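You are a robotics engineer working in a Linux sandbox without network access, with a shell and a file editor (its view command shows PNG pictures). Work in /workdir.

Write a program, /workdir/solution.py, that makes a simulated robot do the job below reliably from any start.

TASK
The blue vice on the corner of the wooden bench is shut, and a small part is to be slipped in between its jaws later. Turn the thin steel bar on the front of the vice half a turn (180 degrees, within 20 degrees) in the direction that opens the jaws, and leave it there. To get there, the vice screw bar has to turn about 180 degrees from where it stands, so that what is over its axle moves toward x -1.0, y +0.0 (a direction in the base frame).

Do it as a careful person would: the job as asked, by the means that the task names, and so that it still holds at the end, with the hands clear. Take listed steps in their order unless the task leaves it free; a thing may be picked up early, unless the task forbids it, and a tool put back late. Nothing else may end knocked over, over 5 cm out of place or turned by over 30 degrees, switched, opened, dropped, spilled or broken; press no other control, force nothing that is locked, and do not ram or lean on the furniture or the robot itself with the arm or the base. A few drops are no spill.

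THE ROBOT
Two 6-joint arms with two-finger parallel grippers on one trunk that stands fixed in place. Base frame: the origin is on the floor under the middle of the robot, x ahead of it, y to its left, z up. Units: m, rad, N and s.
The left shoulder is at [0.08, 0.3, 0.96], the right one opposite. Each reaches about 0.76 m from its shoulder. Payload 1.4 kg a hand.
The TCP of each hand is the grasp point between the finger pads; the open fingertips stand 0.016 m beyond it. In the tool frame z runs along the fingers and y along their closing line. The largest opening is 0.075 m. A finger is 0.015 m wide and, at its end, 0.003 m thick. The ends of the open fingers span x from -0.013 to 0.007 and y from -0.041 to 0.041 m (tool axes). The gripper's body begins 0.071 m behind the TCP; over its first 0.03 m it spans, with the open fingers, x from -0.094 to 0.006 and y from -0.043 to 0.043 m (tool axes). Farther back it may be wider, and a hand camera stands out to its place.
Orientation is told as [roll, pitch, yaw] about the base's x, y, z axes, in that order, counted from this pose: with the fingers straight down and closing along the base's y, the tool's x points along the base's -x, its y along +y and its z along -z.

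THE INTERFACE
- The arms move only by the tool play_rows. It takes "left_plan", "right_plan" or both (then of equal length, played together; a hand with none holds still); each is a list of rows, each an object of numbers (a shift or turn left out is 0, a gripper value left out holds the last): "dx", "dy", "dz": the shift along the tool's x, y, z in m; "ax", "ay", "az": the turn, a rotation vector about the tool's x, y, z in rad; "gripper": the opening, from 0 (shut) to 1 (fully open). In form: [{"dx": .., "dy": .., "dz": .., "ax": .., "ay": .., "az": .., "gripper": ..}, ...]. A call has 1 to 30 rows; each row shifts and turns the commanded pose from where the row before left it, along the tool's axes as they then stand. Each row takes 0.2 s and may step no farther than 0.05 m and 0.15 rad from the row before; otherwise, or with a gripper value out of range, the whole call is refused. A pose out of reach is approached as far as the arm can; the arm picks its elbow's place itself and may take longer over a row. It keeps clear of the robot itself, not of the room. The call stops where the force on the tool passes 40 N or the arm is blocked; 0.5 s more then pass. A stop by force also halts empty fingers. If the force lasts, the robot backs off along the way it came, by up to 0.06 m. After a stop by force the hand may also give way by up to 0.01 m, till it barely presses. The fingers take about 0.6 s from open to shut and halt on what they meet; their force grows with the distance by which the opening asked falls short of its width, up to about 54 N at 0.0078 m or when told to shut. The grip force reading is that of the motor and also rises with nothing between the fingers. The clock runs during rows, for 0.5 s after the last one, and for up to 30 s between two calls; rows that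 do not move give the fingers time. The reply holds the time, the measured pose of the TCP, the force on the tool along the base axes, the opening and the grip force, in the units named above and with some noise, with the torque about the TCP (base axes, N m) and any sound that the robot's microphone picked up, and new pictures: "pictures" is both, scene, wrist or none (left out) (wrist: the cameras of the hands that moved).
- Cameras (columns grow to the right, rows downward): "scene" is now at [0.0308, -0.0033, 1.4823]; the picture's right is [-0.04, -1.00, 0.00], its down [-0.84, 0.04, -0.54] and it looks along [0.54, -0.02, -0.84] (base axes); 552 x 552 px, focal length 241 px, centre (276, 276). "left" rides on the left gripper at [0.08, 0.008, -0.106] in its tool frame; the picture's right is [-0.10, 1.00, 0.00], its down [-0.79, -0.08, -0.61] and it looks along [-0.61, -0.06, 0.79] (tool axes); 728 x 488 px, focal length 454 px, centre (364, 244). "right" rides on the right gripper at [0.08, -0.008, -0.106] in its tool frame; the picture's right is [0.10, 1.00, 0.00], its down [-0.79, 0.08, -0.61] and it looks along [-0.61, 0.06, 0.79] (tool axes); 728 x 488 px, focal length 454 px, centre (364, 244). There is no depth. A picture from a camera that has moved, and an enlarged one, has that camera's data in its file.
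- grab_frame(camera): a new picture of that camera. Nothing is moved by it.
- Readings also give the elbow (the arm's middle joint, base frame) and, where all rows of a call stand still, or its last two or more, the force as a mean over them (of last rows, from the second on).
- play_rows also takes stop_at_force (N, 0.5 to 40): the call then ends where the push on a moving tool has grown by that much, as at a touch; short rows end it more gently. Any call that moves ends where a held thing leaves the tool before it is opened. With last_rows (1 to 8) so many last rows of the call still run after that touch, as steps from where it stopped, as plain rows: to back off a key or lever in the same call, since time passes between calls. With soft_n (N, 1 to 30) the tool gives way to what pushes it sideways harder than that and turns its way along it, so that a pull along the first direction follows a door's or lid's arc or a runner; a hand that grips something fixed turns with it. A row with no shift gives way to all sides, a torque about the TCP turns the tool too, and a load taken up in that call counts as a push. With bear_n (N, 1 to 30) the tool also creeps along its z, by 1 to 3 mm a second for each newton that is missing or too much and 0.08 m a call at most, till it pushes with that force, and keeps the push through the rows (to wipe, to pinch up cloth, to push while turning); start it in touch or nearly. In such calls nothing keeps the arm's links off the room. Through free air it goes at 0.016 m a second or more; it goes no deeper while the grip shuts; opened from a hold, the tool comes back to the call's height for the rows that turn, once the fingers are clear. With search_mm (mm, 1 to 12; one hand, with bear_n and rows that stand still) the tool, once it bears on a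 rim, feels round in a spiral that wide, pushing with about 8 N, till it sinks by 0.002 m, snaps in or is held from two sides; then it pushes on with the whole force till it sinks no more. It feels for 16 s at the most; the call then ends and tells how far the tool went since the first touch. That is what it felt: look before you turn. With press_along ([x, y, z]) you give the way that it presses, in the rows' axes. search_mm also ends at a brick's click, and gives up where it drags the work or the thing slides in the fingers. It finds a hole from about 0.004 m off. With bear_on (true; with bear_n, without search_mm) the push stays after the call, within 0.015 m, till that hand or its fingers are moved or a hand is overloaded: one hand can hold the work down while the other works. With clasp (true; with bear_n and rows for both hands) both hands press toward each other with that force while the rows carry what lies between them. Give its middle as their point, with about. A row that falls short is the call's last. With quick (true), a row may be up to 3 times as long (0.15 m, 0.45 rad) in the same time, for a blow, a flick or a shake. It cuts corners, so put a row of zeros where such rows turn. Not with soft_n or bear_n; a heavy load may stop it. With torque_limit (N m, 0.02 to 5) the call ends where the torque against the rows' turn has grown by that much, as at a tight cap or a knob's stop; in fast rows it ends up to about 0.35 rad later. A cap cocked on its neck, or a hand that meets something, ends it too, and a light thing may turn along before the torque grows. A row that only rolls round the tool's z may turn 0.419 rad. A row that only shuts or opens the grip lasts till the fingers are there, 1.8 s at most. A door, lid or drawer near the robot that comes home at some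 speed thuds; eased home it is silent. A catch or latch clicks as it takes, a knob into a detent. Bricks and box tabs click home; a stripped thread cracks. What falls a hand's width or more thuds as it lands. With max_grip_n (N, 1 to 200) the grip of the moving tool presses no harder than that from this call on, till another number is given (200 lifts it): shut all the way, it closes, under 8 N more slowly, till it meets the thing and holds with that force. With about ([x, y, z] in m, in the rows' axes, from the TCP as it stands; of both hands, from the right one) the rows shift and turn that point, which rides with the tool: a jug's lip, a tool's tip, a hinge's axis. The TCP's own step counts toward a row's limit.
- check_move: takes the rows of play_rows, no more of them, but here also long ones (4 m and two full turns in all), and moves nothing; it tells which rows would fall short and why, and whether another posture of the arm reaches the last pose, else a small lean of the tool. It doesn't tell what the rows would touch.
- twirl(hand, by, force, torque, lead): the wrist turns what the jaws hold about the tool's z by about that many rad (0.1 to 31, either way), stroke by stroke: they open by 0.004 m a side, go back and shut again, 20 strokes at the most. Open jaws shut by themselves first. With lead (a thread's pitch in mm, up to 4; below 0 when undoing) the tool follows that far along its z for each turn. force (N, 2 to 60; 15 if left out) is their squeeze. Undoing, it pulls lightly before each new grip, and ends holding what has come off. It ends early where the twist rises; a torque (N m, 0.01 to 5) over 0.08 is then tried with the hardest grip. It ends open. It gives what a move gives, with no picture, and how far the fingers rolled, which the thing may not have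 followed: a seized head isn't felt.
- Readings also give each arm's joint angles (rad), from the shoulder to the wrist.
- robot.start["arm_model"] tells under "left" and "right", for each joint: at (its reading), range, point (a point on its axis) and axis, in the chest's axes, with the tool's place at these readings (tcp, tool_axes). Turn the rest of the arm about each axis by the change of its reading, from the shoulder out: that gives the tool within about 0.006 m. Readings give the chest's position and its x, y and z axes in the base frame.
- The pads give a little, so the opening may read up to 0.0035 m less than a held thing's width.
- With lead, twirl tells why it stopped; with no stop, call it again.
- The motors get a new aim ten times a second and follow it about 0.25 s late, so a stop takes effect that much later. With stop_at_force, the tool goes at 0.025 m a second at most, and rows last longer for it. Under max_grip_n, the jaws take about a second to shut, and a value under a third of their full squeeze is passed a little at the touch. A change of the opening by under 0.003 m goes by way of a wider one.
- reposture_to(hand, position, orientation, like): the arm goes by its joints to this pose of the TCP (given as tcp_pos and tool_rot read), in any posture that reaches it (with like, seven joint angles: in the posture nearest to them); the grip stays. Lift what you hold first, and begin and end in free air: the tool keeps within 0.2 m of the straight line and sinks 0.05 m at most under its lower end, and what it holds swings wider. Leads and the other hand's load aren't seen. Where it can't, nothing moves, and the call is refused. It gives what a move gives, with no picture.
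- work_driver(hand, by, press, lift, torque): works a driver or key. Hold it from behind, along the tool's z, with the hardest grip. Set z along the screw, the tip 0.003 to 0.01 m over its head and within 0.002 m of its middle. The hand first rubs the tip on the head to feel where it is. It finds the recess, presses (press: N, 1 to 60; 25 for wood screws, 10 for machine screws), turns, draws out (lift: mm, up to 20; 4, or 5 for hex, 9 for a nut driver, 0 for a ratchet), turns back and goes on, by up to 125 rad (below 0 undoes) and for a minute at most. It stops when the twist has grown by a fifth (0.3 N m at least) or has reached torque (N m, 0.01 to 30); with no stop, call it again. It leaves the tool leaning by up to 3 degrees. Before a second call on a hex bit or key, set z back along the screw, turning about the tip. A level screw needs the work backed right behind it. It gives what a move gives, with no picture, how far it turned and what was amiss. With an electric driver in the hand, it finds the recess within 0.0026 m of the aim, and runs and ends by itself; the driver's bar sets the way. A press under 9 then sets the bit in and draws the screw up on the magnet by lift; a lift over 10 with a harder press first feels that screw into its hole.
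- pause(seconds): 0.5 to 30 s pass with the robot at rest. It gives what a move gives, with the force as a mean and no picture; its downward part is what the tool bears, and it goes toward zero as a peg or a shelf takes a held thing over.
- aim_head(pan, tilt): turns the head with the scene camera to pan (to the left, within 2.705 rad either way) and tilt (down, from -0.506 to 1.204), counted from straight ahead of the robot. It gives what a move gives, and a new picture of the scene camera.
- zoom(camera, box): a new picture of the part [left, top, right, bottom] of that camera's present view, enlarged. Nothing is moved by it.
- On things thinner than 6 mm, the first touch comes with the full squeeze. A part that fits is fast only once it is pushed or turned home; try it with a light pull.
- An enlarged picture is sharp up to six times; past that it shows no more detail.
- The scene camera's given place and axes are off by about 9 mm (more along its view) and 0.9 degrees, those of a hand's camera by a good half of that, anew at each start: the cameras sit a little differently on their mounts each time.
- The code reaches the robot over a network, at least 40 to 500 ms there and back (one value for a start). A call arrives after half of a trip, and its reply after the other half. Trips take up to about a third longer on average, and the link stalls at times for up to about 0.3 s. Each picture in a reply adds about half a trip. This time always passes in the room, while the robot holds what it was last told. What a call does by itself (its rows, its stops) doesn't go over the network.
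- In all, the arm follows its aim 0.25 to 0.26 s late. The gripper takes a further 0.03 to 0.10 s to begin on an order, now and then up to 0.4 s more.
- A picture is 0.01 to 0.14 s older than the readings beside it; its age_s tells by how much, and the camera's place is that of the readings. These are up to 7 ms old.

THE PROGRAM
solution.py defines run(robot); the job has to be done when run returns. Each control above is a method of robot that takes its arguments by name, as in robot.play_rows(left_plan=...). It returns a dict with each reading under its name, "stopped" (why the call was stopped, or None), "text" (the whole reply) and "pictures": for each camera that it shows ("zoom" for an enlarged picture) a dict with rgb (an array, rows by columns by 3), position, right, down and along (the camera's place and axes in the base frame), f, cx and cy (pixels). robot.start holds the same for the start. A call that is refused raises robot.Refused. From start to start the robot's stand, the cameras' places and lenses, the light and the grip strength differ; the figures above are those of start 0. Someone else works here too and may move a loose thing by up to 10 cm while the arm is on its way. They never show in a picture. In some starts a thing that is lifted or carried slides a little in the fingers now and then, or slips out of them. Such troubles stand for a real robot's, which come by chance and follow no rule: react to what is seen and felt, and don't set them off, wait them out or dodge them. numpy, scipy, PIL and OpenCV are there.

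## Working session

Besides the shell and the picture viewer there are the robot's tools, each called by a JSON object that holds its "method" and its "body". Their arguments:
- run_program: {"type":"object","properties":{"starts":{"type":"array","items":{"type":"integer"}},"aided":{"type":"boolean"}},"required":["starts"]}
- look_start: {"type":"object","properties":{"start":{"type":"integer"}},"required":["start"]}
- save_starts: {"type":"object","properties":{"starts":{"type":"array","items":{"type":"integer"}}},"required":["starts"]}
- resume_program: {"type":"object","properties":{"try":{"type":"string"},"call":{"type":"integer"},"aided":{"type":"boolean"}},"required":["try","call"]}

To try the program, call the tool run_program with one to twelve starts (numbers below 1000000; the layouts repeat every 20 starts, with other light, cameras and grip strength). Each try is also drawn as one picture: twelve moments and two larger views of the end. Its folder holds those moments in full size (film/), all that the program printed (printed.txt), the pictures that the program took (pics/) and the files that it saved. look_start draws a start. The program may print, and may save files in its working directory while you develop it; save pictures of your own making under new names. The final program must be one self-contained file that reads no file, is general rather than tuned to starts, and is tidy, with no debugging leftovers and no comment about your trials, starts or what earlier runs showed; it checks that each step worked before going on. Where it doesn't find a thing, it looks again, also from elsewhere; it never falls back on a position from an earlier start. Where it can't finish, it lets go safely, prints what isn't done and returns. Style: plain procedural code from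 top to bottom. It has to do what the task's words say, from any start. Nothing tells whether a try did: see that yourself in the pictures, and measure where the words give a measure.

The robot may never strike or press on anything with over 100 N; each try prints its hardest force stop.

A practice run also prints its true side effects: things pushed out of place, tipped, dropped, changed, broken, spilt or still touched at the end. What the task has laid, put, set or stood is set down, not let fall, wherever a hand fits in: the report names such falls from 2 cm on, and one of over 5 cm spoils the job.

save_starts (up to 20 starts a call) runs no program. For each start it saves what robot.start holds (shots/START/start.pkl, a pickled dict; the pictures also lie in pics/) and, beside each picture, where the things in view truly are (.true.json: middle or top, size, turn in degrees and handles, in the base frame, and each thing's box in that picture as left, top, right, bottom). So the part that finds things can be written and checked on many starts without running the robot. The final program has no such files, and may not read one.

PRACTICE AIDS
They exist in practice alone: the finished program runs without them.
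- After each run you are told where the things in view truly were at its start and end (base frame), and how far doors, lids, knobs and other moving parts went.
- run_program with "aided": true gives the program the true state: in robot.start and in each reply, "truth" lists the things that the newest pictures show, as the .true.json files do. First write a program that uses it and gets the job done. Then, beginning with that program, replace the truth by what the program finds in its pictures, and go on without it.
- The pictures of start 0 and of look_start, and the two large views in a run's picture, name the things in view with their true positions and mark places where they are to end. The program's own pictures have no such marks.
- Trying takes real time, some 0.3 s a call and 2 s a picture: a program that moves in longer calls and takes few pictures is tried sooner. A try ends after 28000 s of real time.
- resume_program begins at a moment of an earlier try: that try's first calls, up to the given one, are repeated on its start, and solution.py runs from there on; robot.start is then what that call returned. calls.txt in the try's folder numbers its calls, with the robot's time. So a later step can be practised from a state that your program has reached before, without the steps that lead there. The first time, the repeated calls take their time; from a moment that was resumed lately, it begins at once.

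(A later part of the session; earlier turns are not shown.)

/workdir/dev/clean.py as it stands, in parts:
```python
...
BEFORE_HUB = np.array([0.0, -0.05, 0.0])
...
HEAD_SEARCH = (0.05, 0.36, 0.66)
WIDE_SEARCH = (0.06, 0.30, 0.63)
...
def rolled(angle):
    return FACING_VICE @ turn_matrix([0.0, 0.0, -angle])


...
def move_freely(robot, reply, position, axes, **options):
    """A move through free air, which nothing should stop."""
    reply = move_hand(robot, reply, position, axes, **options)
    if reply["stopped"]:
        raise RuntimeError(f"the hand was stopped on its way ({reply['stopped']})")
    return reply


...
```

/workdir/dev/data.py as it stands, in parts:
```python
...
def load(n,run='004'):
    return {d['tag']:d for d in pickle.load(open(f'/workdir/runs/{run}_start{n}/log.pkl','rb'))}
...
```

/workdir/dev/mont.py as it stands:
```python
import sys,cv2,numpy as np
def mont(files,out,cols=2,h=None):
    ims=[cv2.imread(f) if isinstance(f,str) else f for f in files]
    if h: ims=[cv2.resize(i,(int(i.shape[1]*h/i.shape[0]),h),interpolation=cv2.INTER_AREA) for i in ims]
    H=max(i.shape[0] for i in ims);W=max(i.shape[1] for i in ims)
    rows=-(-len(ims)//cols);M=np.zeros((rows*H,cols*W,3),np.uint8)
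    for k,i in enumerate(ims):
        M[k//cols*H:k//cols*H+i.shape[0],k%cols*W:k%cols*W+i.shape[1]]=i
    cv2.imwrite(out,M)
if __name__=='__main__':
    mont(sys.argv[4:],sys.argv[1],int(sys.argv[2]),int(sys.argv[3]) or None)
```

View /workdir/start0/pics/000_scene.png

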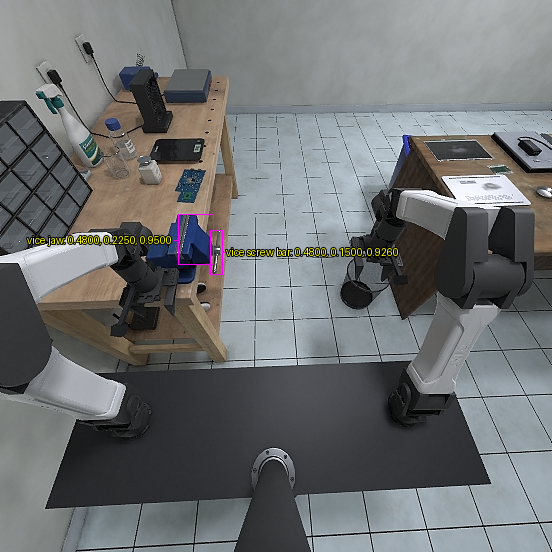

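{"method": "run_program", "body": {"starts": [120,124,128,121,123,122]}}

```text
start 120: the program ran to its end; ended at 102 s after 26 calls; force stops 0; side effects: none; picture: runs/007_start120/film.png
truly, at the start (base frame, m): vice screw bar middle [0.48, 0.15, 0.926], turned to -0.0 degrees (shut 0.0, open 200.0); vice jaw middle [0.48, 0.225, 0.95], slid to -0.0 (shut 0.0, open 0.08)
truly, at the end (base frame, m): vice screw bar middle [0.48, 0.147, 0.926], turned to 181.4 degrees (shut 0.0, open 200.0); vice jaw middle [0.48, 0.222, 0.95], slid to 0.003 (shut 0.0, open 0.08)
truly, parts that move: vice screw bar turns from 0 (shut) to 200 (open) degrees: -0 at the start, -0 to 181.4 on the way, 181.4 at the end; vice jaw slides from 0 (shut) to 80 (open) mm: -0 at the start, -0 to 3 on the way, 3 at the end
CUT at 120
Done: the bar is turned by 181 degrees of the 180 wanted.
The jaws have opened by 2.9 mm.

start 124: the program ran to its end; ended at 90 s after 23 calls; force stops 0; side effects: none; picture: runs/007_start124/film.png
truly, at the start (base frame, m): vice screw bar middle [0.48, 0.15, 0.926], turned to -0.0 degrees (shut 0.0, open 200.0); vice jaw middle [0.48, 0.225, 0.95], slid to -0.0 (shut 0.0, open 0.08)
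truly, at the end (base frame, m): vice screw bar middle [0.48, 0.147, 0.926], turned to 182.1 degrees (shut 0.0, open 200.0); vice jaw middle [0.48, 0.222, 0.95], slid to 0.003 (shut 0.0, open 0.08)
truly, parts that move: vice screw bar turns from 0 (shut) to 200 (open) degrees: -0 at the start, -0 to 182.1 on the way, 182.1 at the end; vice jaw slides from 0 (shut) to 80 (open) mm: -0 at the start, -0 to 3 on the way, 3 at the end
CUT at 60
Done: the bar is turned by 182 degrees of the 180 wanted.
The jaws have opened by 2.9 mm.

start 128: the program ran to its end; ended at 107 s after 23 calls; force stops 0; side effects: none; picture: runs/007_start128/film.png
truly, at the start (base frame, m): vice screw bar middle [0.48, 0.15, 0.926], turned to -0.0 degrees (shut 0.0, open 200.0); vice jaw middle [0.48, 0.225, 0.95], slid to -0.0 (shut 0.0, open 0.08)
truly, at the end (base frame, m): vice screw bar middle [0.48, 0.147, 0.926], turned to 178.6 degrees (shut 0.0, open 200.0); vice jaw middle [0.48, 0.222, 0.95], slid to 0.003 (shut 0.0, open 0.08)
truly, parts that move: vice screw bar turns from 0 (shut) to 200 (open) degrees: -0 at the start, -0 to 178.6 on the way, 178.6 at the end; vice jaw slides from 0 (shut) to 80 (open) mm: -0 at the start, -0 to 3 on the way, 3 at the end
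CUT at 150
Done: the bar is turned by 179 degrees of the 180 wanted.
The jaws have opened by 2.9 mm.

start 121: the program ran to its end; ended at 92 s after 23 calls; force stops 0; side effects: none; picture: runs/007_start121/film.png
truly, at the start (base frame, m): vice screw bar middle [0.53, 0.05, 0.926], turned to -0.0 degrees (shut 0.0, open 200.0); vice jaw middle [0.53, 0.125, 0.95], slid to -0.0 (shut 0.0, open 0.08); bottom left parts cabinet drawer middle [0.534, 0.635, 0.909], slid to 0.0 (shut 0.0, open 0.125); memory module middle [0.534, 0.601, 1.039], turned 178.0 degrees; third left parts cabinet drawer middle [0.534, 0.635, 0.982], slid to 0.0 (shut 0.0, open 0.125); second left parts cabinet drawer middle [0.534, 0.635, 1.055], slid to 0.0 (shut 0.0, open 0.125)
truly, at the end (base frame, m): vice screw bar middle [0.53, 0.047, 0.926], turned to 178.0 degrees (shut 0.0, open 200.0); vice jaw middle [0.53, 0.122, 0.95], slid to 0.003 (shut 0.0, open 0.08); bottom left parts cabinet drawer middle [0.534, 0.635, 0.909], slid to 0.0 (shut 0.0, open 0.125); memory module middle [0.534, 0.601, 1.039], turned 178.0 degrees; third left parts cabinet drawer middle [0.534, 0.635, 0.982], slid to 0.0 (shut 0.0, open 0.125); second left parts cabinet drawer middle [0.534, 0.635, 1.055], slid to 0.0 (shut 0.0, open 0.125)
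truly, parts that move: vice screw bar turns from 0 (shut) to 200 (open) degrees: -0 at the start, -0 to 178 on the way, 178 at the end; vice jaw slides from 0 (shut) to 80 (open) mm: -0 at the start, -0 to 3 on the way, 3 at the end; bottom left parts cabinet drawer slides from 0 (shut) to 125 (open) mm: 0 at the start, 0 to 0 on the way, 0 at the end; third left parts cabinet drawer slides from 0 (shut) to 125 (open) mm: 0 at the start, 0 to 0 on the way, 0 at the end; second left parts cabinet drawer slides from 0 (shut) to 125 (open) mm: 0 at the start, 0 to 0 on the way, 0 at the end
CUT at 60
Done: the bar is turned by 178 degrees of the 180 wanted.
The jaws have opened by 2.9 mm.

start 123: the program ran to its end; ended at 88 s after 21 calls; force stops 0; side effects: none; picture: runs/007_start123/film.png
truly, at the start (base frame, m): vice screw bar middle [0.48, 0.1, 0.926], turned to -0.0 degrees (shut 0.0, open 200.0); vice jaw middle [0.48, 0.175, 0.95], slid to -0.0 (shut 0.0, open 0.08); memory module middle [0.484, 0.651, 1.039], turned 178.0 degrees; third left parts cabinet drawer middle [0.484, 0.685, 0.982], slid to 0.0 (shut 0.0, open 0.125)
truly, at the end (base frame, m): vice screw bar middle [0.48, 0.097, 0.926], turned to 179.2 degrees (shut 0.0, open 200.0); vice jaw middle [0.48, 0.172, 0.95], slid to 0.003 (shut 0.0, open 0.08); memory module middle [0.484, 0.651, 1.039], turned 178.0 degrees; third left parts cabinet drawer middle [0.484, 0.685, 0.982], slid to 0.0 (shut 0.0, open 0.125)
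truly, parts that move: vice screw bar turns from 0 (shut) to 200 (open) degrees: -0 at the start, -0 to 179.2 on the way, 179.2 at the end; vice jaw slides from 0 (shut) to 80 (open) mm: -0 at the start, -0 to 3 on the way, 3 at the end; third left parts cabinet drawer slides from 0 (shut) to 125 (open) mm: 0 at the start, 0 to 0 on the way, 0 at the end; bottom left parts cabinet drawer slides from 0 (shut) to 125 (open) mm: 0 at the start, 0 to 0 on the way, 0 at the end
CUT at 165
Done: the bar is turned by 179 degrees of the 180 wanted.
The jaws have opened by 2.9 mm.

start 122: the program ran to its end; ended at 93 s after 21 calls; force stops 0; side effects: none; picture: runs/007_start122/film.png
truly, at the start (base frame, m): vice screw bar middle [0.43, 0.1, 0.926], turned to -0.0 degrees (shut 0.0, open 200.0); memory module middle [0.434, 0.651, 1.039], turned 178.0 degrees; second left parts cabinet drawer middle [0.434, 0.685, 1.055], slid to 0.0 (shut 0.0, open 0.125); third left parts cabinet drawer middle [0.434, 0.685, 0.982], slid to 0.0 (shut 0.0, open 0.125); top left parts cabinet drawer middle [0.434, 0.685, 1.128], slid to 0.0 (shut 0.0, open 0.125); memory module middle [0.531, 0.651, 1.039], turned 180.0 degrees; vice jaw middle [0.43, 0.175, 0.95], slid to -0.0 (shut 0.0, open 0.08); second second parts cabinet drawer middle [0.532, 0.685, 1.055], slid to 0.0 (shut 0.0, open 0.125); third second parts cabinet drawer middle [0.532, 0.685, 0.982], slid to 0.0 (shut 0.0, open 0.125); laptop hard disk middle [0.532, 0.687, 0.968], turned 90.0 degrees; top second parts cabinet drawer middle [0.532, 0.685, 1.128], slid to 0.0 (shut 0.0, open 0.125); bottom second parts cabinet drawer middle [0.532, 0.685, 0.909], slid to 0.0 (shut 0.0, open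 0.125)
truly, at the end (base frame, m): vice screw bar middle [0.43, 0.097, 0.926], turned to 179.3 degrees (shut 0.0, open 200.0); memory module middle [0.434, 0.651, 1.039], turned 178.0 degrees; second left parts cabinet drawer middle [0.434, 0.685, 1.055], slid to 0.0 (shut 0.0, open 0.125); third left parts cabinet drawer middle [0.434, 0.685, 0.982], slid to 0.0 (shut 0.0, open 0.125); top left parts cabinet drawer middle [0.434, 0.685, 1.128], slid to 0.0 (shut 0.0, open 0.125); memory module middle [0.531, 0.651, 1.039], turned 180.0 degrees; vice jaw middle [0.43, 0.172, 0.95], slid to 0.003 (shut 0.0, open 0.08); second second parts cabinet drawer middle [0.532, 0.685, 1.055], slid to 0.0 (shut 0.0, open 0.125); third second parts cabinet drawer middle [0.532, 0.685, 0.982], slid to 0.0 (shut 0.0, open 0.125); laptop hard disk middle [0.532, 0.687, 0.968], turned 90.0 degrees; top second parts cabinet drawer middle [0.532, 0.685, 1.128], slid to 0.0 (shut 0.0, open 0.125); bottom second parts cabinet drawer middle [0.532, 0.685, 0.909], slid to 0.0 (shut 0.0, open 0.125)
truly, parts that move: vice screw bar turns from 0 (shut) to 200 (open) degrees: -0 at the start, -0 to 179.3 on the way, 179.3 at the end; second left parts cabinet drawer slides from 0 (shut) to 125 (open) mm: 0 at the start, 0 to 0 on the way, 0 at the end; third left parts cabinet drawer slides from 0 (shut) to 125 (open) mm: 0 at the start, 0 to 0 on the way, 0 at the end; top left parts cabinet drawer slides from 0 (shut) to 125 (open) mm: 0 at the start, 0 to 0 on the way, 0 at the end; vice jaw slides from 0 (shut) to 80 (open) mm: -0 at the start, -0 to 3 on the way, 3 at the end; second second parts cabinet drawer slides from 0 (shut) to 125 (open) mm: 0 at the start, 0 to 0 on the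 way, 0 at the end; third second parts cabinet drawer slides from 0 (shut) to 125 (open) mm: 0 at the start, 0 to 0 on the way, 0 at the end; top second parts cabinet drawer slides from 0 (shut) to 125 (open) mm: 0 at the start, 0 to 0 on the way, 0 at the end
CUT at 150
Done: the bar is turned by 179 degrees of the 180 wanted.
The jaws have opened by 2.9 mm.
```

```bash
cd /workdir && for n in 120 124 128; do echo == $n; cut -c1-150 runs/007_start$n/trace.txt | sed -n '12,100p'; done
```

```text
== 120
play_rows 3 26.2 [477.7, 156.9, 931.4] roll 3.7 z [0.3, 0.1] F [7.6, 4.2, -3.5] T [-0.05, 0.06, 0.04] 0.075 0.0 q6 0.569 None
  find 0.02 score 0.77 ([481.3, 163.4, 931.6], 3.6) 2.4s
play_rows 2 30.1 [477.5, 156.8, 931.3] roll 3.8 z [0.3, 0.2] F [5.8, 2.7, -0.2] T [0.48, 0.1, 0.17] 0.0293 53.8 q6 0.569 None
  find 0.02 score 0.77 ([479.9, 162.0, 931.3], 3.6) 2.5s
play_rows 8 34.9 [479.3, 156.5, 931.3] roll 42.0 z [0.3, 0.1] F [0.4, -0.2, -0.2] T [-0.21, 0.05, -0.38] 0.0293 54.5 q6 0.579 None
  find 0.02 score 0.76 ([483.0, 164.3, 934.5], 41.8) 2.0s
play_rows 9 39.4 [480.6, 154.8, 933.0] roll 81.9 z [0.8, -0.3] F [0.1, -0.2, 0.7] T [-0.25, 0.18, -1.03] 0.0293 53.8 q6 0.611 None
  find 0.02 score 0.74 ([481.0, 166.0, 941.5], 81.0) 2.1s
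play_rows 9 44.1 [481.9, 154.1, 934.3] roll 124.0 z [-0.9, 0.1] F [-3.7, -4.7, 2.0] T [0.43, 0.36, -1.06] 0.0298 53.9 q6 0.607 None
  find 0.02 score 0.75 ([483.9, 152.6, 931.1], 124.1) 1.9s
play_rows 1 47.1 [485.2, 155.0, 935.9] roll 127.0 z [-0.0, 0.0] F [0.4, -0.9, -0.8] T [-0.04, 0.03, 0.05] 0.0751 0.1 q6 0.627 None
play_rows 4 48.5 [485.9, 108.9, 932.6] roll 126.9 z [0.3, 0.0] F [7.2, 5.8, -3.3] T [-0.05, 0.15, -0.06] 0.0751 0.1 q6 0.553 None
play_rows 19 53.0 [435.8, 73.4, 943.6] roll 2.2 z [0.1, 0.9] F [2.0, 1.3, 0.5] T [0.01, -0.02, -0.05] 0.0751 0.0 q6 0.459 None
  find 0.06 score 0.63 None 3.0s
play_rows 3 57.2 [406.0, 59.8, 946.7] roll -1.3 z [-0.0, -0.4] F [3.0, 1.9, -2.4] T [0.0, 0.04, -0.02] 0.0751 0.1 q6 0.461 None
  find 0.06 score 0.70 ([487.4, 160.7, 933.6], 123.4) 2.0s
play_rows 19 63.7 [485.7, 108.0, 943.4] roll 123.9 z [-0.0, 0.5] F [-4.1, -3.2, 1.5] T [-0.01, 0.02, 0.02] 0.0751 0.1 q6 0.541 None
  find 0.03 score 0.76 ([483.9, 154.8, 933.8], 124.0) 2.2s
play_rows 4 68.5 [484.5, 149.2, 934.9] roll 123.6 z [-0.3, 0.1] F [-4.4, -3.2, 1.4] T [0.04, -0.02, 0.03] 0.0751 0.1 q6 0.609 None
  find 0.02 score 0.69 ([482.7, 152.4, 931.5], 124.1) 1.6s
play_rows 3 71.5 [485.1, 149.8, 934.4] roll 123.6 z [-0.0, 0.0] F [0.3, 0.2, 1.7] T [-0.01, 0.05, 0.05] 0.0751 0.1 q6 0.616 None
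  find 0.02 score 0.71 ([482.5, 152.6, 931.5], 124.0) 1.8s
play_rows 2 74.8 [482.7, 149.8, 931.7] roll 123.1 z [-0.4, -0.2] F [0.1, -0.4, 2.2] T [0.02, 0.12, -0.17] 0.0298 53.7 q6 0.611 None
  find 0.02 score 0.73 ([482.6, 153.8, 932.0], 124.0) 1.8s
play_rows 7 78.7 [482.5, 148.9, 933.7] roll 152.0 z [0.1, 0.1] F [-3.7, -3.4, 3.3] T [0.22, 0.28, -0.38] 0.0294 53.7 q6 0.635 None
  find 0.02 score 0.76 ([475.2, 160.2, 937.0], 152.3) 2.2s
play_rows 7 83.0 [482.0, 148.2, 936.1] roll 183.3 z [-0.5, 0.1] F [-2.9, -3.5, 1.5] T [0.58, 0.22, 0.04] 0.0293 53.7 q6 0.63 None
  find 0.02 score 0.72 ([474.2, 159.3, 935.1], 183.6) 2.2s
play_rows 1 86.5 [483.1, 148.4, 935.9] roll 184.0 z [-0.2, 0.0] F [-3.4, -2.6, 2.3] T [0.03, -0.01, 0.08] 0.0747 0.0 q6 0.635 None
play_rows 4 88.0 [481.9, 100.9, 922.5] roll 182.9 z [0.2, -0.8] F [3.3, 2.1, -0.3] T [-0.06, 0.13, -0.01] 0.0747 0.0 q6 0.562 None
play_rows 27 94.0 [439.9, 65.7, 945.5] roll 2.4 z [-0.0, 0.7] F [0.4, 0.9, 1.5] T [-0.01, -0.06, -0.04] 0.0747 0.0 q6 0.438 None
  find 0.06 score 0.73 ([485.0, 156.5, 931.9], 184.8) 3.3s
play_rows 20 102.0 [396.1, -301.9, 879.1] roll -1.9 z [-1.9, -57.3] F [2.7, 1.1, 0.8] T [0.04, -0.02, -0.02] 0.0747 0.0 q6 1.576 None
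  find 0.02 score 0.80 ([491.8, 153.8, 933.6], 3.2) 1.9s
== 124
play_rows 7 29.5 [472.3, 150.8, 940.0] roll 62.2 z [-0.5, 0.6] F [2.3, 0.3, 0.7] T [-0.2, 0.19, -0.44] 0.029 51.6 q6 0.571 None
  find 0.02 score 0.72 ([471.7, 151.8, 938.3], 62.3) 2.3s
play_rows 1 33.1 [472.9, 149.9, 934.8] roll 63.4 z [-0.2, 0.1] F [1.5, 0.3, 0.4] T [0.03, 0.01, 0.08] 0.0743 0.1 q6 0.576 None
play_rows 4 34.4 [471.8, 103.5, 925.4] roll 61.9 z [0.3, -0.8] F [4.4, 2.9, -2.3] T [-0.03, 0.08, -0.06] 0.0743 0.1 q6 0.508 None
play_rows 10 37.0 [424.8, 62.7, 936.2] roll 0.5 z [-0.3, 0.2] F [2.9, 0.4, 0.4] T [-0.03, -0.01, 0.02] 0.0743 0.1 q6 0.443 None
  find 0.06 score 0.68 ([473.5, 153.3, 940.9], 62.6) 2.8s
play_rows 10 42.4 [472.5, 99.5, 940.6] roll 62.0 z [-0.1, 0.1] F [-3.7, -3.3, -0.9] T [-0.01, 0.03, 0.03] 0.0743 0.1 q6 0.494 None
  find 0.03 score 0.71 ([471.9, 150.4, 937.6], 62.4) 2.7s
play_rows 4 47.8 [472.6, 145.1, 950.2] roll 63.6 z [0.1, 0.5] F [-4.8, -3.8, 1.6] T [0.02, 0.01, 0.07] 0.0743 0.1 q6 0.574 None
  find 0.02 score 0.67 ([472.4, 151.8, 938.3], 62.0) 2.2s
play_rows 3 51.3 [472.7, 146.5, 937.8] roll 62.6 z [-0.0, -0.1] F [-3.6, -3.0, 1.7] T [-0.02, 0.02, 0.0] 0.0743 0.0 q6 0.574 None
  find 0.02 score 0.70 ([473.2, 157.3, 943.7], 61.6) 2.4s
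play_rows 3 54.9 [472.7, 152.4, 944.3] roll 63.1 z [-0.2, 0.2] F [-6.0, -4.0, 0.5] T [0.07, -0.08, 0.08] 0.0743 0.2 q6 0.579 None
  find 0.02 score 0.71 ([475.1, 162.4, 948.2], 61.4) 2.3s
play_rows 2 58.6 [473.7, 152.9, 942.8] roll 63.0 z [0.0, 0.2] F [-2.7, -1.8, 1.0] T [0.07, 0.03, 0.13] 0.0291 51.1 q6 0.585 None
  find 0.02 score 0.71 ([475.2, 162.7, 948.5], 61.4) 2.0s
play_rows 9 63.1 [472.1, 153.3, 944.4] roll 99.9 z [-1.0, 0.1] F [-3.7, -4.1, 2.6] T [-0.01, 0.41, -1.09] 0.0295 51.0 q6 0.597 None
  find 0.02 score 0.70 ([472.0, 153.2, 941.7], 99.0) 2.0s
play_rows 9 67.5 [468.8, 152.1, 944.5] roll 143.3 z [-2.3, 0.5] F [-6.7, -7.6, 1.2] T [0.78, 0.52, -1.05] 0.0299 51.1 q6 0.602 None
  find 0.02 score 0.75 ([471.7, 150.8, 942.2], 144.2) 1.6s
play_rows 8 71.3 [466.1, 150.9, 942.1] roll 184.4 z [-2.9, 0.3] F [-7.6, -9.3, 4.3] T [0.37, 0.3, -0.02] 0.0292 51.3 q6 0.599 None
  find 0.02 score 0.72 ([465.7, 153.0, 940.8], 184.7) 2.0s
play_rows 1 74.5 [472.4, 151.9, 935.9] roll 183.8 z [-0.3, -0.3] F [-4.5, -5.5, 3.3] T [0.0, 0.07, 0.07] 0.0747 0.1 q6 0.654 None
play_rows 4 75.9 [476.0, 105.8, 928.4] roll 183.4 z [0.2, -0.6] F [3.6, 3.7, -3.9] T [-0.01, 0.1, -0.1] 0.0747 0.0 q6 0.578 None
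play_rows 27 81.9 [427.5, 71.7, 959.5] roll 1.9 z [-0.3, 0.8] F [-4.4, -1.4, 2.5] T [-0.03, -0.03, -0.04] 0.0747 0.1 q6 0.457 None
  find 0.06 score 0.76 ([473.3, 149.1, 939.1], 185.7) 3.2s
play_rows 21 90.0 [397.6, -298.8, 880.6] roll -0.9 z [-0.9, -57.3] F [3.8, 0.4, -0.2] T [0.03, 0.04, 0.0] 0.0747 0.1 q6 1.576 None
  find 0.02 score 0.85 ([472.1, 151.9, 911.9], 2.5) 2.3s
== 128
play_rows 8 33.6 [473.8, 150.4, 942.8] roll 70.9 z [-0.4, 0.1] F [0.8, 0.7, 2.3] T [-0.33, 0.19, -0.77] 0.0289 58.0 q6 0.578 None
  find 0.02 score 0.69 ([472.2, 150.2, 939.3], 71.0) 2.7s
play_rows 8 39.0 [470.2, 149.4, 942.0] roll 108.9 z [0.0, 0.2] F [-0.5, -1.1, 0.4] T [0.34, 0.34, -1.14] 0.0289 57.9 q6 0.621 None
  find 0.02 score 0.71 ([471.2, 149.4, 938.3], 109.0) 2.3s
play_rows 8 44.1 [467.7, 148.6, 939.1] roll 149.1 z [-0.2, 0.2] F [-5.9, -6.0, 1.6] T [0.87, 0.39, -0.77] 0.0294 58.2 q6 0.648 None
  find 0.02 score 0.74 ([472.2, 146.3, 935.9], 149.3) 2.2s
play_rows 1 48.7 [467.9, 147.9, 939.8] roll 148.9 z [-0.3, 0.3] F [0.0, -1.0, 0.5] T [0.0, -0.02, -0.02] 0.0748 0.1 q6 0.644 None
play_rows 4 50.4 [470.7, 103.0, 926.5] roll 149.4 z [0.5, -0.9] F [4.5, 2.3, -3.8] T [-0.05, 0.07, -0.04] 0.0748 0.0 q6 0.578 None
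play_rows 23 55.9 [430.7, 60.6, 951.5] roll 2.3 z [-0.2, 0.8] F [-0.9, 0.3, 1.5] T [-0.01, -0.03, -0.06] 0.0748 0.0 q6 0.435 None
  find 0.06 score 0.78 ([473.4, 146.1, 936.2], 149.4) 2.8s
play_rows 22 64.2 [473.1, 93.4, 935.1] roll 148.8 z [-0.0, 0.1] F [-0.9, -1.7, 2.2] T [0.01, 0.03, 0.02] 0.0748 0.0 q6 0.543 None
  find 0.03 score 0.77 ([467.7, 154.4, 938.5], 148.8) 2.3s
play_rows 4 70.1 [464.9, 147.4, 936.3] roll 149.1 z [-0.3, -0.1] F [-2.2, -3.3, 3.0] T [-0.01, 0.04, 0.06] 0.0748 0.1 q6 0.648 None
  find 0.02 score 0.72 ([470.8, 147.3, 936.3], 149.1) 1.9s
play_rows 3 73.6 [468.4, 145.6, 933.7] roll 149.3 z [0.1, -0.4] F [-2.2, -1.6, 0.5] T [0.04, 0.01, 0.0] 0.0748 0.0 q6 0.648 None
  find 0.02 score 0.75 ([469.4, 149.6, 938.6], 148.8) 2.3s
play_rows 3 77.6 [470.5, 144.6, 936.6] roll 149.2 z [0.2, 0.0] F [1.7, 1.1, -2.0] T [0.01, -0.05, 0.0] 0.0748 0.0 q6 0.646 None
  find 0.02 score 0.71 ([468.3, 151.0, 939.5], 148.8) 2.2s
play_rows 2 81.7 [471.7, 144.5, 938.3] roll 149.6 z [0.5, 0.3] F [-0.6, 1.2, -0.4] T [0.44, 0.0, -0.11] 0.0294 57.9 q6 0.649 None
  find 0.02 score 0.75 ([470.9, 147.7, 937.9], 148.7) 2.2s
play_rows 7 86.4 [471.6, 144.2, 937.1] roll 176.7 z [0.1, 0.1] F [-1.0, -1.9, 0.7] T [1.0, 0.28, -0.14] 0.0295 57.6 q6 0.649 None
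  find 0.02 score 0.73 ([470.5, 147.9, 936.2], 176.0) 2.2s
play_rows 1 90.1 [471.3, 144.3, 938.0] roll 178.4 z [0.1, 0.1] F [-2.1, -1.4, 1.8] T [-0.03, 0.1, 0.01] 0.075 0.0 q6 0.649 None
play_rows 4 91.9 [472.3, 95.6, 928.0] roll 177.6 z [0.3, -0.5] F [3.3, 3.2, -2.0] T [-0.04, 0.14, -0.13] 0.075 0.1 q6 0.562 None
play_rows 26 98.1 [425.9, 57.2, 950.2] roll 2.1 z [-0.1, 0.8] F [0.1, 0.6, 2.3] T [-0.03, 0.08, -0.01] 0.075 0.1 q6 0.433 None
  find 0.06 score 0.75 ([475.5, 147.7, 935.5], 177.1) 3.0s
play_rows 20 106.3 [399.3, -302.0, 881.2] roll -1.0 z [-1.0, -57.3] F [2.6, 0.1, 0.2] T [0.01, -0.01, -0.03] 0.075 0.0 q6 1.585 None
  find 0.02 score 0.86 ([497.5, 142.8, 902.3], -1.7) 2.4s
```

```bash
cd /workdir && cat > dev/fault2.py <<'EOF'

# fault injection
import os,re
_st={'head':0,'wide':0,'grip':0,'turn':0}
_mode=[None]
_fh2=find_handle
def find_handle(pic,guess,ag,search):
    m=_mode[0]
    if search==HEAD_SEARCH and m=='never': return None
    if search==WIDE_SEARCH:
        _st['wide']+=1
        if m=='view3' and _st['wide']<=2: return None
        if m=='allviews' and _st['wide']<=3: return None
    return _fh2(pic,guess,ag,search)
_sw=spot_with_head
def spot_with_head(robot,pic):
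    _st['head']+=1
    m=_mode[0]
    if m and m.startswith('head') and _st['head']<=int(m[4]): return None
    r=_sw(robot,pic); print('head look',_st['head'],r and np.round(r[0],3)); return r
_gh=grip_handle
def grip_handle(robot, reply, mount, hub, angle, roll):
    _st['grip']+=1
    if _mode[0]=='miss' and _st['grip']==1:
        reply = move_freely(robot, reply, hub + BEFORE_HUB, rolled(roll))
        return robot.play_rows(right_plan=[{"gripper": 0.0}, {}]), (hub, angle)
    return _gh(robot, reply, mount, hub, angle, roll)
_th=turn_handle
def turn_handle(robot, reply, mount, hub, angle, goal):
    _st['turn']+=1
    if _mode[0]=='over' and _st['turn']==1: goal+=np.radians(12)
    return _th(robot, reply, mount, hub, angle, goal)
_run2=run
def run(robot):
    modes=['head1','head2','head3','head4','view3','allviews','miss','over','never']
    k=int(abs(robot.start['right_tcp_pos'][0]*1e4+robot.start['left_tcp_pos'][1]*1e4+robot.start['right_force'][0]*10))
    table=eval(open('/workdir/dev/modes.txt').read()) if os.path.exists('/workdir/dev/modes.txt') else {}
    _mode[0]=table.get(k,modes[k%len(modes)])
    print('MODE',_mode[0],k,os.getcwd())
    _run2(robot)
EOF
python3 dev/mkdebug.py dev/fault2.py && python3 - <<'EOF'
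import pickle
for n in range(20):
    s=pickle.load(open(f'/workdir/shots/{n}/start.pkl','rb'))
    print(n,int(abs(s['right_tcp_pos'][0]*1e4+s['left_tcp_pos'][1]*1e4+s['right_force'][0]*10)),end=' | ')
EOF
```

```text
0 6954 | 1 6981 | 2 8595 | 3 6968 | 4 6965 | 5 6954 | 6 8595 | 7 6974 | 8 7000 | 9 7006 | 10 8586 | 11 7008 | 12 6995 | 13 8618 | 14 6973 | 15 6962 | 16 6967 | 17 6986 | 18 6991 | 19 6959 | 
```

```bash
cd /workdir && python3 - <<'EOF'
s=open('dev/fault2.py').read()
s=s.replace("table=eval(open('/workdir/dev/modes.txt').read()) if os.path.exists('/workdir/dev/modes.txt') else {}",
"table={6954:'head1',6965:'head2',7000:'head3',6968:'head4',6974:'view3',7008:'allviews',6962:'miss',6967:'over',6986:'never'}")
open('dev/fault2.py','w').write(s)
EOF
python3 dev/mkdebug.py dev/fault2.py && python3 -c "import ast;ast.parse(open('solution.py').read())"
```

```text
(no output)
```

{"method": "run_program", "body": {"starts": [0,4,8,3,7,11,15,16,17]}}

```text
start 0: the program ran to its end; ended at 64 s after 16 calls; force stops 0; side effects: none; picture: runs/008_start0/film.png
truly, at the start (base frame, m): vice screw bar middle [0.48, 0.15, 0.926], turned to -0.0 degrees (shut 0.0, open 200.0); vice jaw middle [0.48, 0.225, 0.95], slid to -0.0 (shut 0.0, open 0.08)
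truly, at the end (base frame, m): vice screw bar middle [0.48, 0.147, 0.926], turned to 180.4 degrees (shut 0.0, open 200.0); vice jaw middle [0.48, 0.222, 0.95], slid to 0.003 (shut 0.0, open 0.08)
truly, parts that move: vice screw bar turns from 0 (shut) to 200 (open) degrees: -0 at the start, -0 to 180.4 on the way, 180.4 at the end; vice jaw slides from 0 (shut) to 80 (open) mm: -0 at the start, -0 to 3 on the way, 3 at the end
MODE head1 6954 /workdir/runs/008_start0
head look 2 [0.484 0.153 0.927]
Done: the bar is turned by 180 degrees of the 180 wanted.
The jaws have opened by 2.9 mm.

start 4: the program ran to its end; ended at 70 s after 16 calls; force stops 0; side effects: none; picture: runs/008_start4/film.png
truly, at the start (base frame, m): vice screw bar middle [0.48, 0.15, 0.926], turned to -0.0 degrees (shut 0.0, open 200.0); vice jaw middle [0.48, 0.225, 0.95], slid to -0.0 (shut 0.0, open 0.08)
truly, at the end (base frame, m): vice screw bar middle [0.48, 0.147, 0.926], turned to 181.4 degrees (shut 0.0, open 200.0); vice jaw middle [0.48, 0.222, 0.95], slid to 0.003 (shut 0.0, open 0.08)
truly, parts that move: vice screw bar turns from 0 (shut) to 200 (open) degrees: -0 at the start, -0 to 181.4 on the way, 181.4 at the end; vice jaw slides from 0 (shut) to 80 (open) mm: -0 at the start, -0 to 3 on the way, 3 at the end
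MODE head2 6965 /workdir/runs/008_start4
head look 3 [0.483 0.147 0.925]
Done: the bar is turned by 182 degrees of the 180 wanted.
The jaws have opened by 3.0 mm.

start 8: the program ran to its end; ended at 68 s after 17 calls; force stops 0; side effects: none; picture: runs/008_start8/film.png
truly, at the start (base frame, m): vice screw bar middle [0.48, 0.15, 0.926], turned to -0.0 degrees (shut 0.0, open 200.0); vice jaw middle [0.48, 0.225, 0.95], slid to -0.0 (shut 0.0, open 0.08)
truly, at the end (base frame, m): vice screw bar middle [0.48, 0.147, 0.926], turned to 181.1 degrees (shut 0.0, open 200.0); vice jaw middle [0.48, 0.222, 0.95], slid to 0.003 (shut 0.0, open 0.08)
truly, parts that move: vice screw bar turns from 0 (shut) to 200 (open) degrees: -0 at the start, -0 to 181.1 on the way, 181.1 at the end; vice jaw slides from 0 (shut) to 80 (open) mm: -0 at the start, -0 to 3 on the way, 3 at the end
MODE head3 7000 /workdir/runs/008_start8
head look 4 [0.465 0.134 0.941]
Done: the bar is turned by 181 degrees of the 180 wanted.
The jaws have opened by 2.9 mm.

start 3: the program ran to its end; ended at 65 s after 18 calls; force stops 0; side effects: none; picture: runs/008_start3/film.png
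truly, at the start (base frame, m): vice screw bar middle [0.48, 0.1, 0.926], turned to -0.0 degrees (shut 0.0, open 200.0); vice jaw middle [0.48, 0.175, 0.95], slid to -0.0 (shut 0.0, open 0.08); spare wireless card middle [0.484, 0.661, 0.966], turned -180.0 degrees; memory module middle [0.484, 0.651, 1.039], turned 178.0 degrees; third left parts cabinet drawer middle [0.484, 0.685, 0.982], slid to 0.0 (shut 0.0, open 0.125)
truly, at the end (base frame, m): vice screw bar middle [0.48, 0.097, 0.926], turned to 179.4 degrees (shut 0.0, open 200.0); vice jaw middle [0.48, 0.172, 0.95], slid to 0.003 (shut 0.0, open 0.08); memory module middle [0.484, 0.651, 1.039], turned 178.0 degrees; bottom left parts cabinet drawer middle [0.484, 0.685, 0.909], slid to 0.0 (shut 0.0, open 0.125); third left parts cabinet drawer middle [0.484, 0.685, 0.982], slid to 0.0 (shut 0.0, open 0.125)
truly, parts that move: vice screw bar turns from 0 (shut) to 200 (open) degrees: -0 at the start, -0 to 179.4 on the way, 179.4 at the end; vice jaw slides from 0 (shut) to 80 (open) mm: -0 at the start, -0 to 3 on the way, 3 at the end; third left parts cabinet drawer slides from 0 (shut) to 125 (open) mm: 0 at the start, 0 to 0 on the way, 0 at the end; bottom left parts cabinet drawer slides from 0 (shut) to 125 (open) mm: 0 at the start, 0 to 0 on the way, 0 at the end
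MODE head4 6968 /workdir/runs/008_start3
head look 5 [0.489 0.089 0.941]
Done: the bar is turned by 179 degrees of the 180 wanted.
The jaws have opened by 2.9 mm.

start 7: the program ran to its end; ended at 73 s after 19 calls; force stops 0; side effects: none; picture: runs/008_start7/film.png
truly, at the start (base frame, m): vice screw bar middle [0.48, 0.1, 0.926], turned to -0.0 degrees (shut 0.0, open 200.0); vice jaw middle [0.48, 0.175, 0.95], slid to -0.0 (shut 0.0, open 0.08); memory module middle [0.484, 0.651, 1.039], turned 178.0 degrees; third left parts cabinet drawer middle [0.484, 0.685, 0.982], slid to 0.0 (shut 0.0, open 0.125)
truly, at the end (base frame, m): vice screw bar middle [0.48, 0.097, 0.926], turned to 181.3 degrees (shut 0.0, open 200.0); vice jaw middle [0.48, 0.172, 0.95], slid to 0.003 (shut 0.0, open 0.08); memory module middle [0.484, 0.651, 1.039], turned 178.0 degrees; third left parts cabinet drawer middle [0.484, 0.685, 0.982], slid to 0.0 (shut 0.0, open 0.125)
truly, parts that move: vice screw bar turns from 0 (shut) to 200 (open) degrees: -0 at the start, -0 to 181.3 on the way, 181.3 at the end; vice jaw slides from 0 (shut) to 80 (open) mm: -0 at the start, -0 to 3 on the way, 3 at the end; third left parts cabinet drawer slides from 0 (shut) to 125 (open) mm: 0 at the start, 0 to 0 on the way, 0 at the end; bottom left parts cabinet drawer slides from 0 (shut) to 125 (open) mm: 0 at the start, 0 to 0 on the way, 0 at the end
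MODE view3 6974 /workdir/runs/008_start7
head look 1 [0.463 0.095 0.923]
Done: the bar is turned by 181 degrees of the 180 wanted.
The jaws have opened by 3.0 mm.

start 11: the program ran to its end; ended at 59 s after 26 calls; force stops 0; side effects: none; picture: runs/008_start11/film.png
truly, at the start (base frame, m): vice screw bar middle [0.48, 0.1, 0.926], turned to -0.0 degrees (shut 0.0, open 200.0); vice jaw middle [0.48, 0.175, 0.95], slid to -0.0 (shut 0.0, open 0.08); memory module middle [0.484, 0.651, 1.039], turned 178.0 degrees; third left parts cabinet drawer middle [0.484, 0.685, 0.982], slid to 0.0 (shut 0.0, open 0.125)
truly, at the end (base frame, m): vice screw bar middle [0.48, 0.1, 0.926], turned to -0.0 degrees (shut 0.0, open 200.0); vice jaw middle [0.48, 0.175, 0.95], slid to -0.0 (shut 0.0, open 0.08); spare wireless card middle [0.484, 0.661, 0.966], turned -180.0 degrees; memory module middle [0.484, 0.651, 1.039], turned 178.0 degrees; bottom left parts cabinet drawer middle [0.484, 0.685, 0.909], slid to 0.0 (shut 0.0, open 0.125); third left parts cabinet drawer middle [0.484, 0.685, 0.982], slid to 0.0 (shut 0.0, open 0.125)
truly, parts that move: vice screw bar turns from 0 (shut) to 200 (open) degrees: -0 at the start, -0 to -0 on the way, -0 at the end; vice jaw slides from 0 (shut) to 80 (open) mm: -0 at the start, -0 to -0 on the way, -0 at the end; third left parts cabinet drawer slides from 0 (shut) to 125 (open) mm: 0 at the start, 0 to 0 on the way, 0 at the end; bottom left parts cabinet drawer slides from 0 (shut) to 125 (open) mm: 0 at the start, 0 to 0 on the way, 0 at the end
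MODE allviews 7008 /workdir/runs/008_start11
head look 1 [0.47  0.102 0.921]
head look 2 [0.467 0.101 0.922]
head look 3 [0.461 0.097 0.927]
head look 4 [0.473 0.106 0.922]
head look 5 [0.466 0.105 0.923]
Not finished: the vice's bar was not found.

start 15: the program ran to its end; ended at 72 s after 19 calls; force stops 0; side effects: none; picture: runs/008_start15/film.png
truly, at the start (base frame, m): vice screw bar middle [0.48, 0.1, 0.926], turned to -0.0 degrees (shut 0.0, open 200.0); vice jaw middle [0.48, 0.175, 0.95], slid to -0.0 (shut 0.0, open 0.08); third left parts cabinet drawer middle [0.484, 0.685, 0.982], slid to 0.0 (shut 0.0, open 0.125)
truly, at the end (base frame, m): vice screw bar middle [0.48, 0.097, 0.926], turned to 180.0 degrees (shut 0.0, open 200.0); vice jaw middle [0.48, 0.172, 0.95], slid to 0.003 (shut 0.0, open 0.08); third left parts cabinet drawer middle [0.484, 0.685, 0.982], slid to 0.0 (shut 0.0, open 0.125)
truly, parts that move: vice screw bar turns from 0 (shut) to 200 (open) degrees: -0 at the start, -0 to 180 on the way, 180 at the end; vice jaw slides from 0 (shut) to 80 (open) mm: -0 at the start, -0 to 3 on the way, 3 at the end; third left parts cabinet drawer slides from 0 (shut) to 125 (open) mm: 0 at the start, 0 to 0 on the way, 0 at the end; bottom left parts cabinet drawer slides from 0 (shut) to 125 (open) mm: 0 at the start, 0 to 0 on the way, 0 at the end
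MODE miss 6962 /workdir/runs/008_start15
head look 1 [0.48  0.097 0.926]
The handle was not gripped.
Done: the bar is turned by 180 degrees of the 180 wanted.
The jaws have opened by 2.9 mm.

start 16: the program ran to its end; ended at 93 s after 22 calls; force stops 0; side effects: none; picture: runs/008_start16/film.png
truly, at the start (base frame, m): vice screw bar middle [0.48, 0.1, 0.926], turned to -0.0 degrees (shut 0.0, open 200.0); vice jaw middle [0.48, 0.175, 0.95], slid to -0.0 (shut 0.0, open 0.08); memory module middle [0.484, 0.651, 1.039], turned 178.0 degrees; third left parts cabinet drawer middle [0.484, 0.685, 0.982], slid to 0.0 (shut 0.0, open 0.125)
truly, at the end (base frame, m): vice screw bar middle [0.48, 0.097, 0.926], turned to 179.9 degrees (shut 0.0, open 200.0); vice jaw middle [0.48, 0.172, 0.95], slid to 0.003 (shut 0.0, open 0.08); memory module middle [0.484, 0.651, 1.039], turned 178.0 degrees; third left parts cabinet drawer middle [0.484, 0.685, 0.982], slid to 0.0 (shut 0.0, open 0.125)
truly, parts that move: vice screw bar turns from 0 (shut) to 200 (open) degrees: -0 at the start, -0 to 191.4 on the way, 179.9 at the end; vice jaw slides from 0 (shut) to 80 (open) mm: -0 at the start, -0 to 3.2 on the way, 3 at the end; third left parts cabinet drawer slides from 0 (shut) to 125 (open) mm: 0 at the start, 0 to 0 on the way, 0 at the end; bottom left parts cabinet drawer slides from 0 (shut) to 125 (open) mm: 0 at the start, 0 to 0 on the way, 0 at the end
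MODE over 6967 /workdir/runs/008_start16
head look 1 [0.475 0.102 0.913]
Done: the bar is turned by 180 degrees of the 180 wanted.
The jaws have opened by 2.9 mm.

start 17: the program ran to its end; ended at 11 s after 14 calls; force stops 0; side effects: none; picture: runs/008_start17/film.png
truly, at the start (base frame, m): vice screw bar middle [0.48, 0.1, 0.926], turned to -0.0 degrees (shut 0.0, open 200.0); vice jaw middle [0.48, 0.175, 0.95], slid to -0.0 (shut 0.0, open 0.08); memory module middle [0.484, 0.651, 1.039], turned 178.0 degrees; third left parts cabinet drawer middle [0.484, 0.685, 0.982], slid to 0.0 (shut 0.0, open 0.125)
truly, at the end (base frame, m): vice screw bar middle [0.48, 0.1, 0.926], turned to -0.0 degrees (shut 0.0, open 200.0); vice jaw middle [0.48, 0.175, 0.95], slid to -0.0 (shut 0.0, open 0.08); memory module middle [0.484, 0.651, 1.039], turned 178.0 degrees; bottom left parts cabinet drawer middle [0.484, 0.685, 0.909], slid to 0.0 (shut 0.0, open 0.125); third left parts cabinet drawer middle [0.484, 0.685, 0.982], slid to 0.0 (shut 0.0, open 0.125)
truly, parts that move: vice screw bar turns from 0 (shut) to 200 (open) degrees: -0 at the start, -0 to -0 on the way, -0 at the end; vice jaw slides from 0 (shut) to 80 (open) mm: -0 at the start, -0 to -0 on the way, -0 at the end; third left parts cabinet drawer slides from 0 (shut) to 125 (open) mm: 0 at the start, 0 to 0 on the way, 0 at the end; bottom left parts cabinet drawer slides from 0 (shut) to 125 (open) mm: 0 at the start, 0 to 0 on the way, 0 at the end
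MODE never 6986 /workdir/runs/008_start17
head look 1 None
head look 2 None
head look 3 None
head look 4 None
head look 5 None
Not finished: the vice's bar was not found.
```

```bash
cd /workdir && cut -c1-150 runs/008_start11/trace.txt; ls runs/008_start11/pics; cat runs/008_start11/calls.txt | cut -c1-120 | head -30
```

```text
  find 0.05 score 0.87 ([470.0, 102.2, 921.0], -0.7) 3.1s
play_rows 17 7.5 [424.5, 11.1, 923.7] roll 0.2 z [0.4, 0.0] F [-3.4, -1.9, 3.9] T [-0.03, 0.03, -0.03] 0.0748 0.1 q6 0.347 None
play_rows 3 9.5 [399.6, 3.1, 940.0] roll -0.7 z [0.3, -0.2] F [4.0, 1.0, -2.1] T [-0.03, 0.02, 0.01] 0.0748 0.1 q6 0.347 None
play_rows 5 12.0 [446.0, 5.2, 905.0] roll 0.9 z [-0.7, 0.3] F [-3.7, -1.1, 3.3] T [0.0, -0.01, -0.05] 0.0748 0.1 q6 0.3 None
aim_head 0 13.9 [446.1, 5.2, 905.0] roll 0.9 z [-0.7, 0.3] F [-3.5, -0.5, 1.4] T [0.04, -0.04, -0.05] 0.0748 0.0 q6 0.3 None
  find 0.05 score 0.86 ([467.4, 101.2, 922.3], -1.2) 2.8s
play_rows 3 18.4 [424.4, 8.6, 911.9] roll -1.1 z [-0.1, -0.3] F [4.7, 0.6, -3.4] T [0.0, 0.04, 0.02] 0.0748 0.0 q6 0.333 None
play_rows 4 20.6 [391.3, 0.2, 947.9] roll -0.2 z [-0.1, -0.3] F [3.4, 0.3, -2.6] T [0.03, 0.06, 0.01] 0.0748 0.1 q6 0.34 None
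play_rows 5 22.9 [445.4, 4.7, 905.2] roll 1.6 z [0.5, 0.6] F [-3.5, -0.4, 2.7] T [0.02, -0.11, -0.05] 0.0748 0.1 q6 0.321 None
aim_head 0 25.0 [445.5, 4.7, 905.2] roll 1.6 z [0.5, 0.6] F [-3.1, -0.6, 2.8] T [0.03, -0.11, -0.06] 0.0748 0.0 q6 0.321 None
  find 0.05 score 0.88 ([460.7, 96.6, 926.5], -1.9) 2.2s
play_rows 3 28.9 [419.1, 4.2, 919.3] roll -0.9 z [-0.3, -0.2] F [3.4, 0.5, -2.9] T [0.05, -0.01, 0.07] 0.0748 0.1 q6 0.323 None
play_rows 4 31.0 [385.7, -3.0, 953.0] roll -0.4 z [0.1, -0.2] F [3.3, 1.2, -1.8] T [-0.02, 0.04, 0.05] 0.0748 0.1 q6 0.342 None
play_rows 5 33.6 [438.7, -0.7, 909.2] roll 1.2 z [0.3, 0.4] F [-4.2, 0.7, 2.5] T [-0.01, -0.08, -0.05] 0.0748 0.1 q6 0.311 None
aim_head 0 36.0 [438.8, -0.7, 909.2] roll 1.2 z [0.3, 0.4] F [-3.1, -0.2, 2.2] T [0.0, -0.06, -0.04] 0.0748 0.1 q6 0.311 None
  find 0.05 score 0.84 ([472.9, 106.5, 922.4], -0.5) 2.8s
play_rows 3 40.5 [429.8, 12.5, 913.4] roll -1.3 z [-0.5, -0.5] F [3.0, 0.9, -2.5] T [0.03, -0.01, 0.07] 0.0748 0.1 q6 0.33 None
play_rows 4 42.5 [398.8, 6.7, 946.7] roll -0.2 z [-0.2, -0.1] F [0.8, -0.8, 0.3] T [-0.01, -0.02, 0.07] 0.0748 0.1 q6 0.349 None
play_rows 5 44.9 [451.4, 9.4, 908.0] roll 1.8 z [0.5, 0.7] F [-4.3, -1.3, 3.3] T [0.01, -0.07, -0.05] 0.0748 0.0 q6 0.326 None
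aim_head 0 47.0 [451.5, 9.3, 908.0] roll 1.8 z [0.6, 0.7] F [-4.3, -0.4, 1.4] T [0.03, -0.09, -0.05] 0.0748 0.1 q6 0.326 None
  find 0.05 score 0.87 ([466.4, 104.6, 922.6], -1.2) 2.4s
play_rows 3 51.2 [424.1, 11.7, 915.2] roll -1.5 z [-0.3, -0.6] F [4.2, -0.2, -2.8] T [-0.03, 0.06, 0.05] 0.0748 0.1 q6 0.337 None
play_rows 4 53.5 [391.0, 5.4, 948.7] roll 0.2 z [-0.0, 0.1] F [2.6, 0.2, -2.5] T [0.02, 0.02, 0.02] 0.0748 0.0 q6 0.354 None
play_rows 5 55.6 [444.0, 6.7, 903.8] roll 1.3 z [0.3, 0.4] F [-6.2, -1.4, 2.4] T [-0.01, -0.03, -0.02] 0.0748 0.1 q6 0.321 None
play_rows 1 57.3 [444.1, 6.5, 903.9] roll 1.3 z [0.3, 0.4] F [-3.2, -0.7, 1.5] T [0.01, -0.06, -0.03] 0.0748 0.0 q6 0.321 None
play_rows 4 58.8 [445.2, -42.5, 896.0] roll 0.2 z [0.3, 0.1] F [2.4, 0.8, -2.8] T [-0.02, 0.03, -0.05] 0.0748 0.0 q6 0.215 None
000_left.json
000_left.png
000_right.json
000_right.png
000_scene.json
000_scene.png
001_zoom.json
001_zoom.png
002_right.json
002_right.png
004_right.json
004_right.png
005_right.json
005_right.png
006_scene.json
006_scene.png
007_zoom.json
007_zoom.png
008_right.json
008_right.png
009_right.json
009_right.png
011_right.json
011_right.png
012_scene.json
012_scene.png
013_zoom.json
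013_zoom.png
014_right.json
014_right.png
015_right.json
015_right.png
017_right.json
017_right.png
018_scene.json
018_scene.png
019_zoom.json
019_zoom.png
020_right.json
020_right.png
021_right.json
021_right.png
023_right.json
023_right.png
024_scene.json
024_scene.png
025_zoom.json
025_zoom.png
026_right.json
026_right.png
027_right.json
027_right.png
029_right.json
029_right.png
1 0.2 s zoom
2 7.5 s play_rows
3 9.5 s play_rows
4 12.0 s play_rows
5 13.9 s aim_head
6 14.2 s zoom
7 18.4 s play_rows
8 20.6 s play_rows
9 22.9 s play_rows
10 25.0 s aim_head
11 25.3 s zoom
12 28.9 s play_rows
13 31.0 s play_rows
14 33.6 s play_rows
15 36.0 s aim_head
16 36.3 s zoom
17 40.5 s play_rows
18 42.5 s play_rows
19 44.9 s play_rows
20 47.0 s aim_head
21 47.4 s zoom
22 51.2 s play_rows
23 53.5 s play_rows
24 55.6 s play_rows
25 57.3 s play_rows
26 58.8 s play_rows
```

```bash
cd /workdir && cat runs/008_start11/pics/002_right.json; echo; python3 dev/mont.py /tmp/m.png 2 488 runs/008_start11/pics/002_right.png runs/008_start11/pics/004_right.png runs/008_start11/pics/000_right.png runs/008_start7/pics/002_right.png; grep -n "def draw" -A22 dev/vis.py
```

```text
{"position": [0.3453, -0.0944, 0.915], "right": [-0.1014, 0.001, 0.9948], "down": [0.7826, -0.6173, 0.0803], "along": [0.6141, 0.7867, 0.0618], "f": 453.5, "cx": 364.0, "cy": 244.0, "age_s": 0.089}
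211:def draw(pic,outl,col=(0,255,0),im=None,k=1):
212-    if im is None: im=cv2.resize(pic['rgb'][:,:,::-1].copy(),None,fx=k,fy=k,interpolation=cv2.INTER_CUBIC)
213-    for u in project(pic,outl[0]): cv2.circle(im,(int((u[0]+.5)*k),int((u[1]+.5)*k)),1,col,-1)
214-    return im
215-
216-def find_fingers(pic, position, axes):
217-    edges = edge_maps(pic["rgb"])
218-    places = search_grid(pic, position, 0.018, np.linalg.norm(position - pic["position"]) + np.linspace(-0.012, 0.012, 7))
219-    scores = outline_scores(pic, edge_presence(edges), fingers_outline(None, position, axes), places - position)
220-    fits = [snap_outline(pic, edges, fingers_outline, places[i], axes, [0.008] * 3) for i in np.argsort(-scores)[:4]]
221-    return max(fits, key=lambda fit: fit[2])
222-DOWN=np.diag([-1.,1.,-1.])
223-def tool_pose(r):
224-    return np.array(r['right_tcp_pos']), Rotation.from_euler('xyz',r['right_tool_rot']).as_matrix()@DOWN
```

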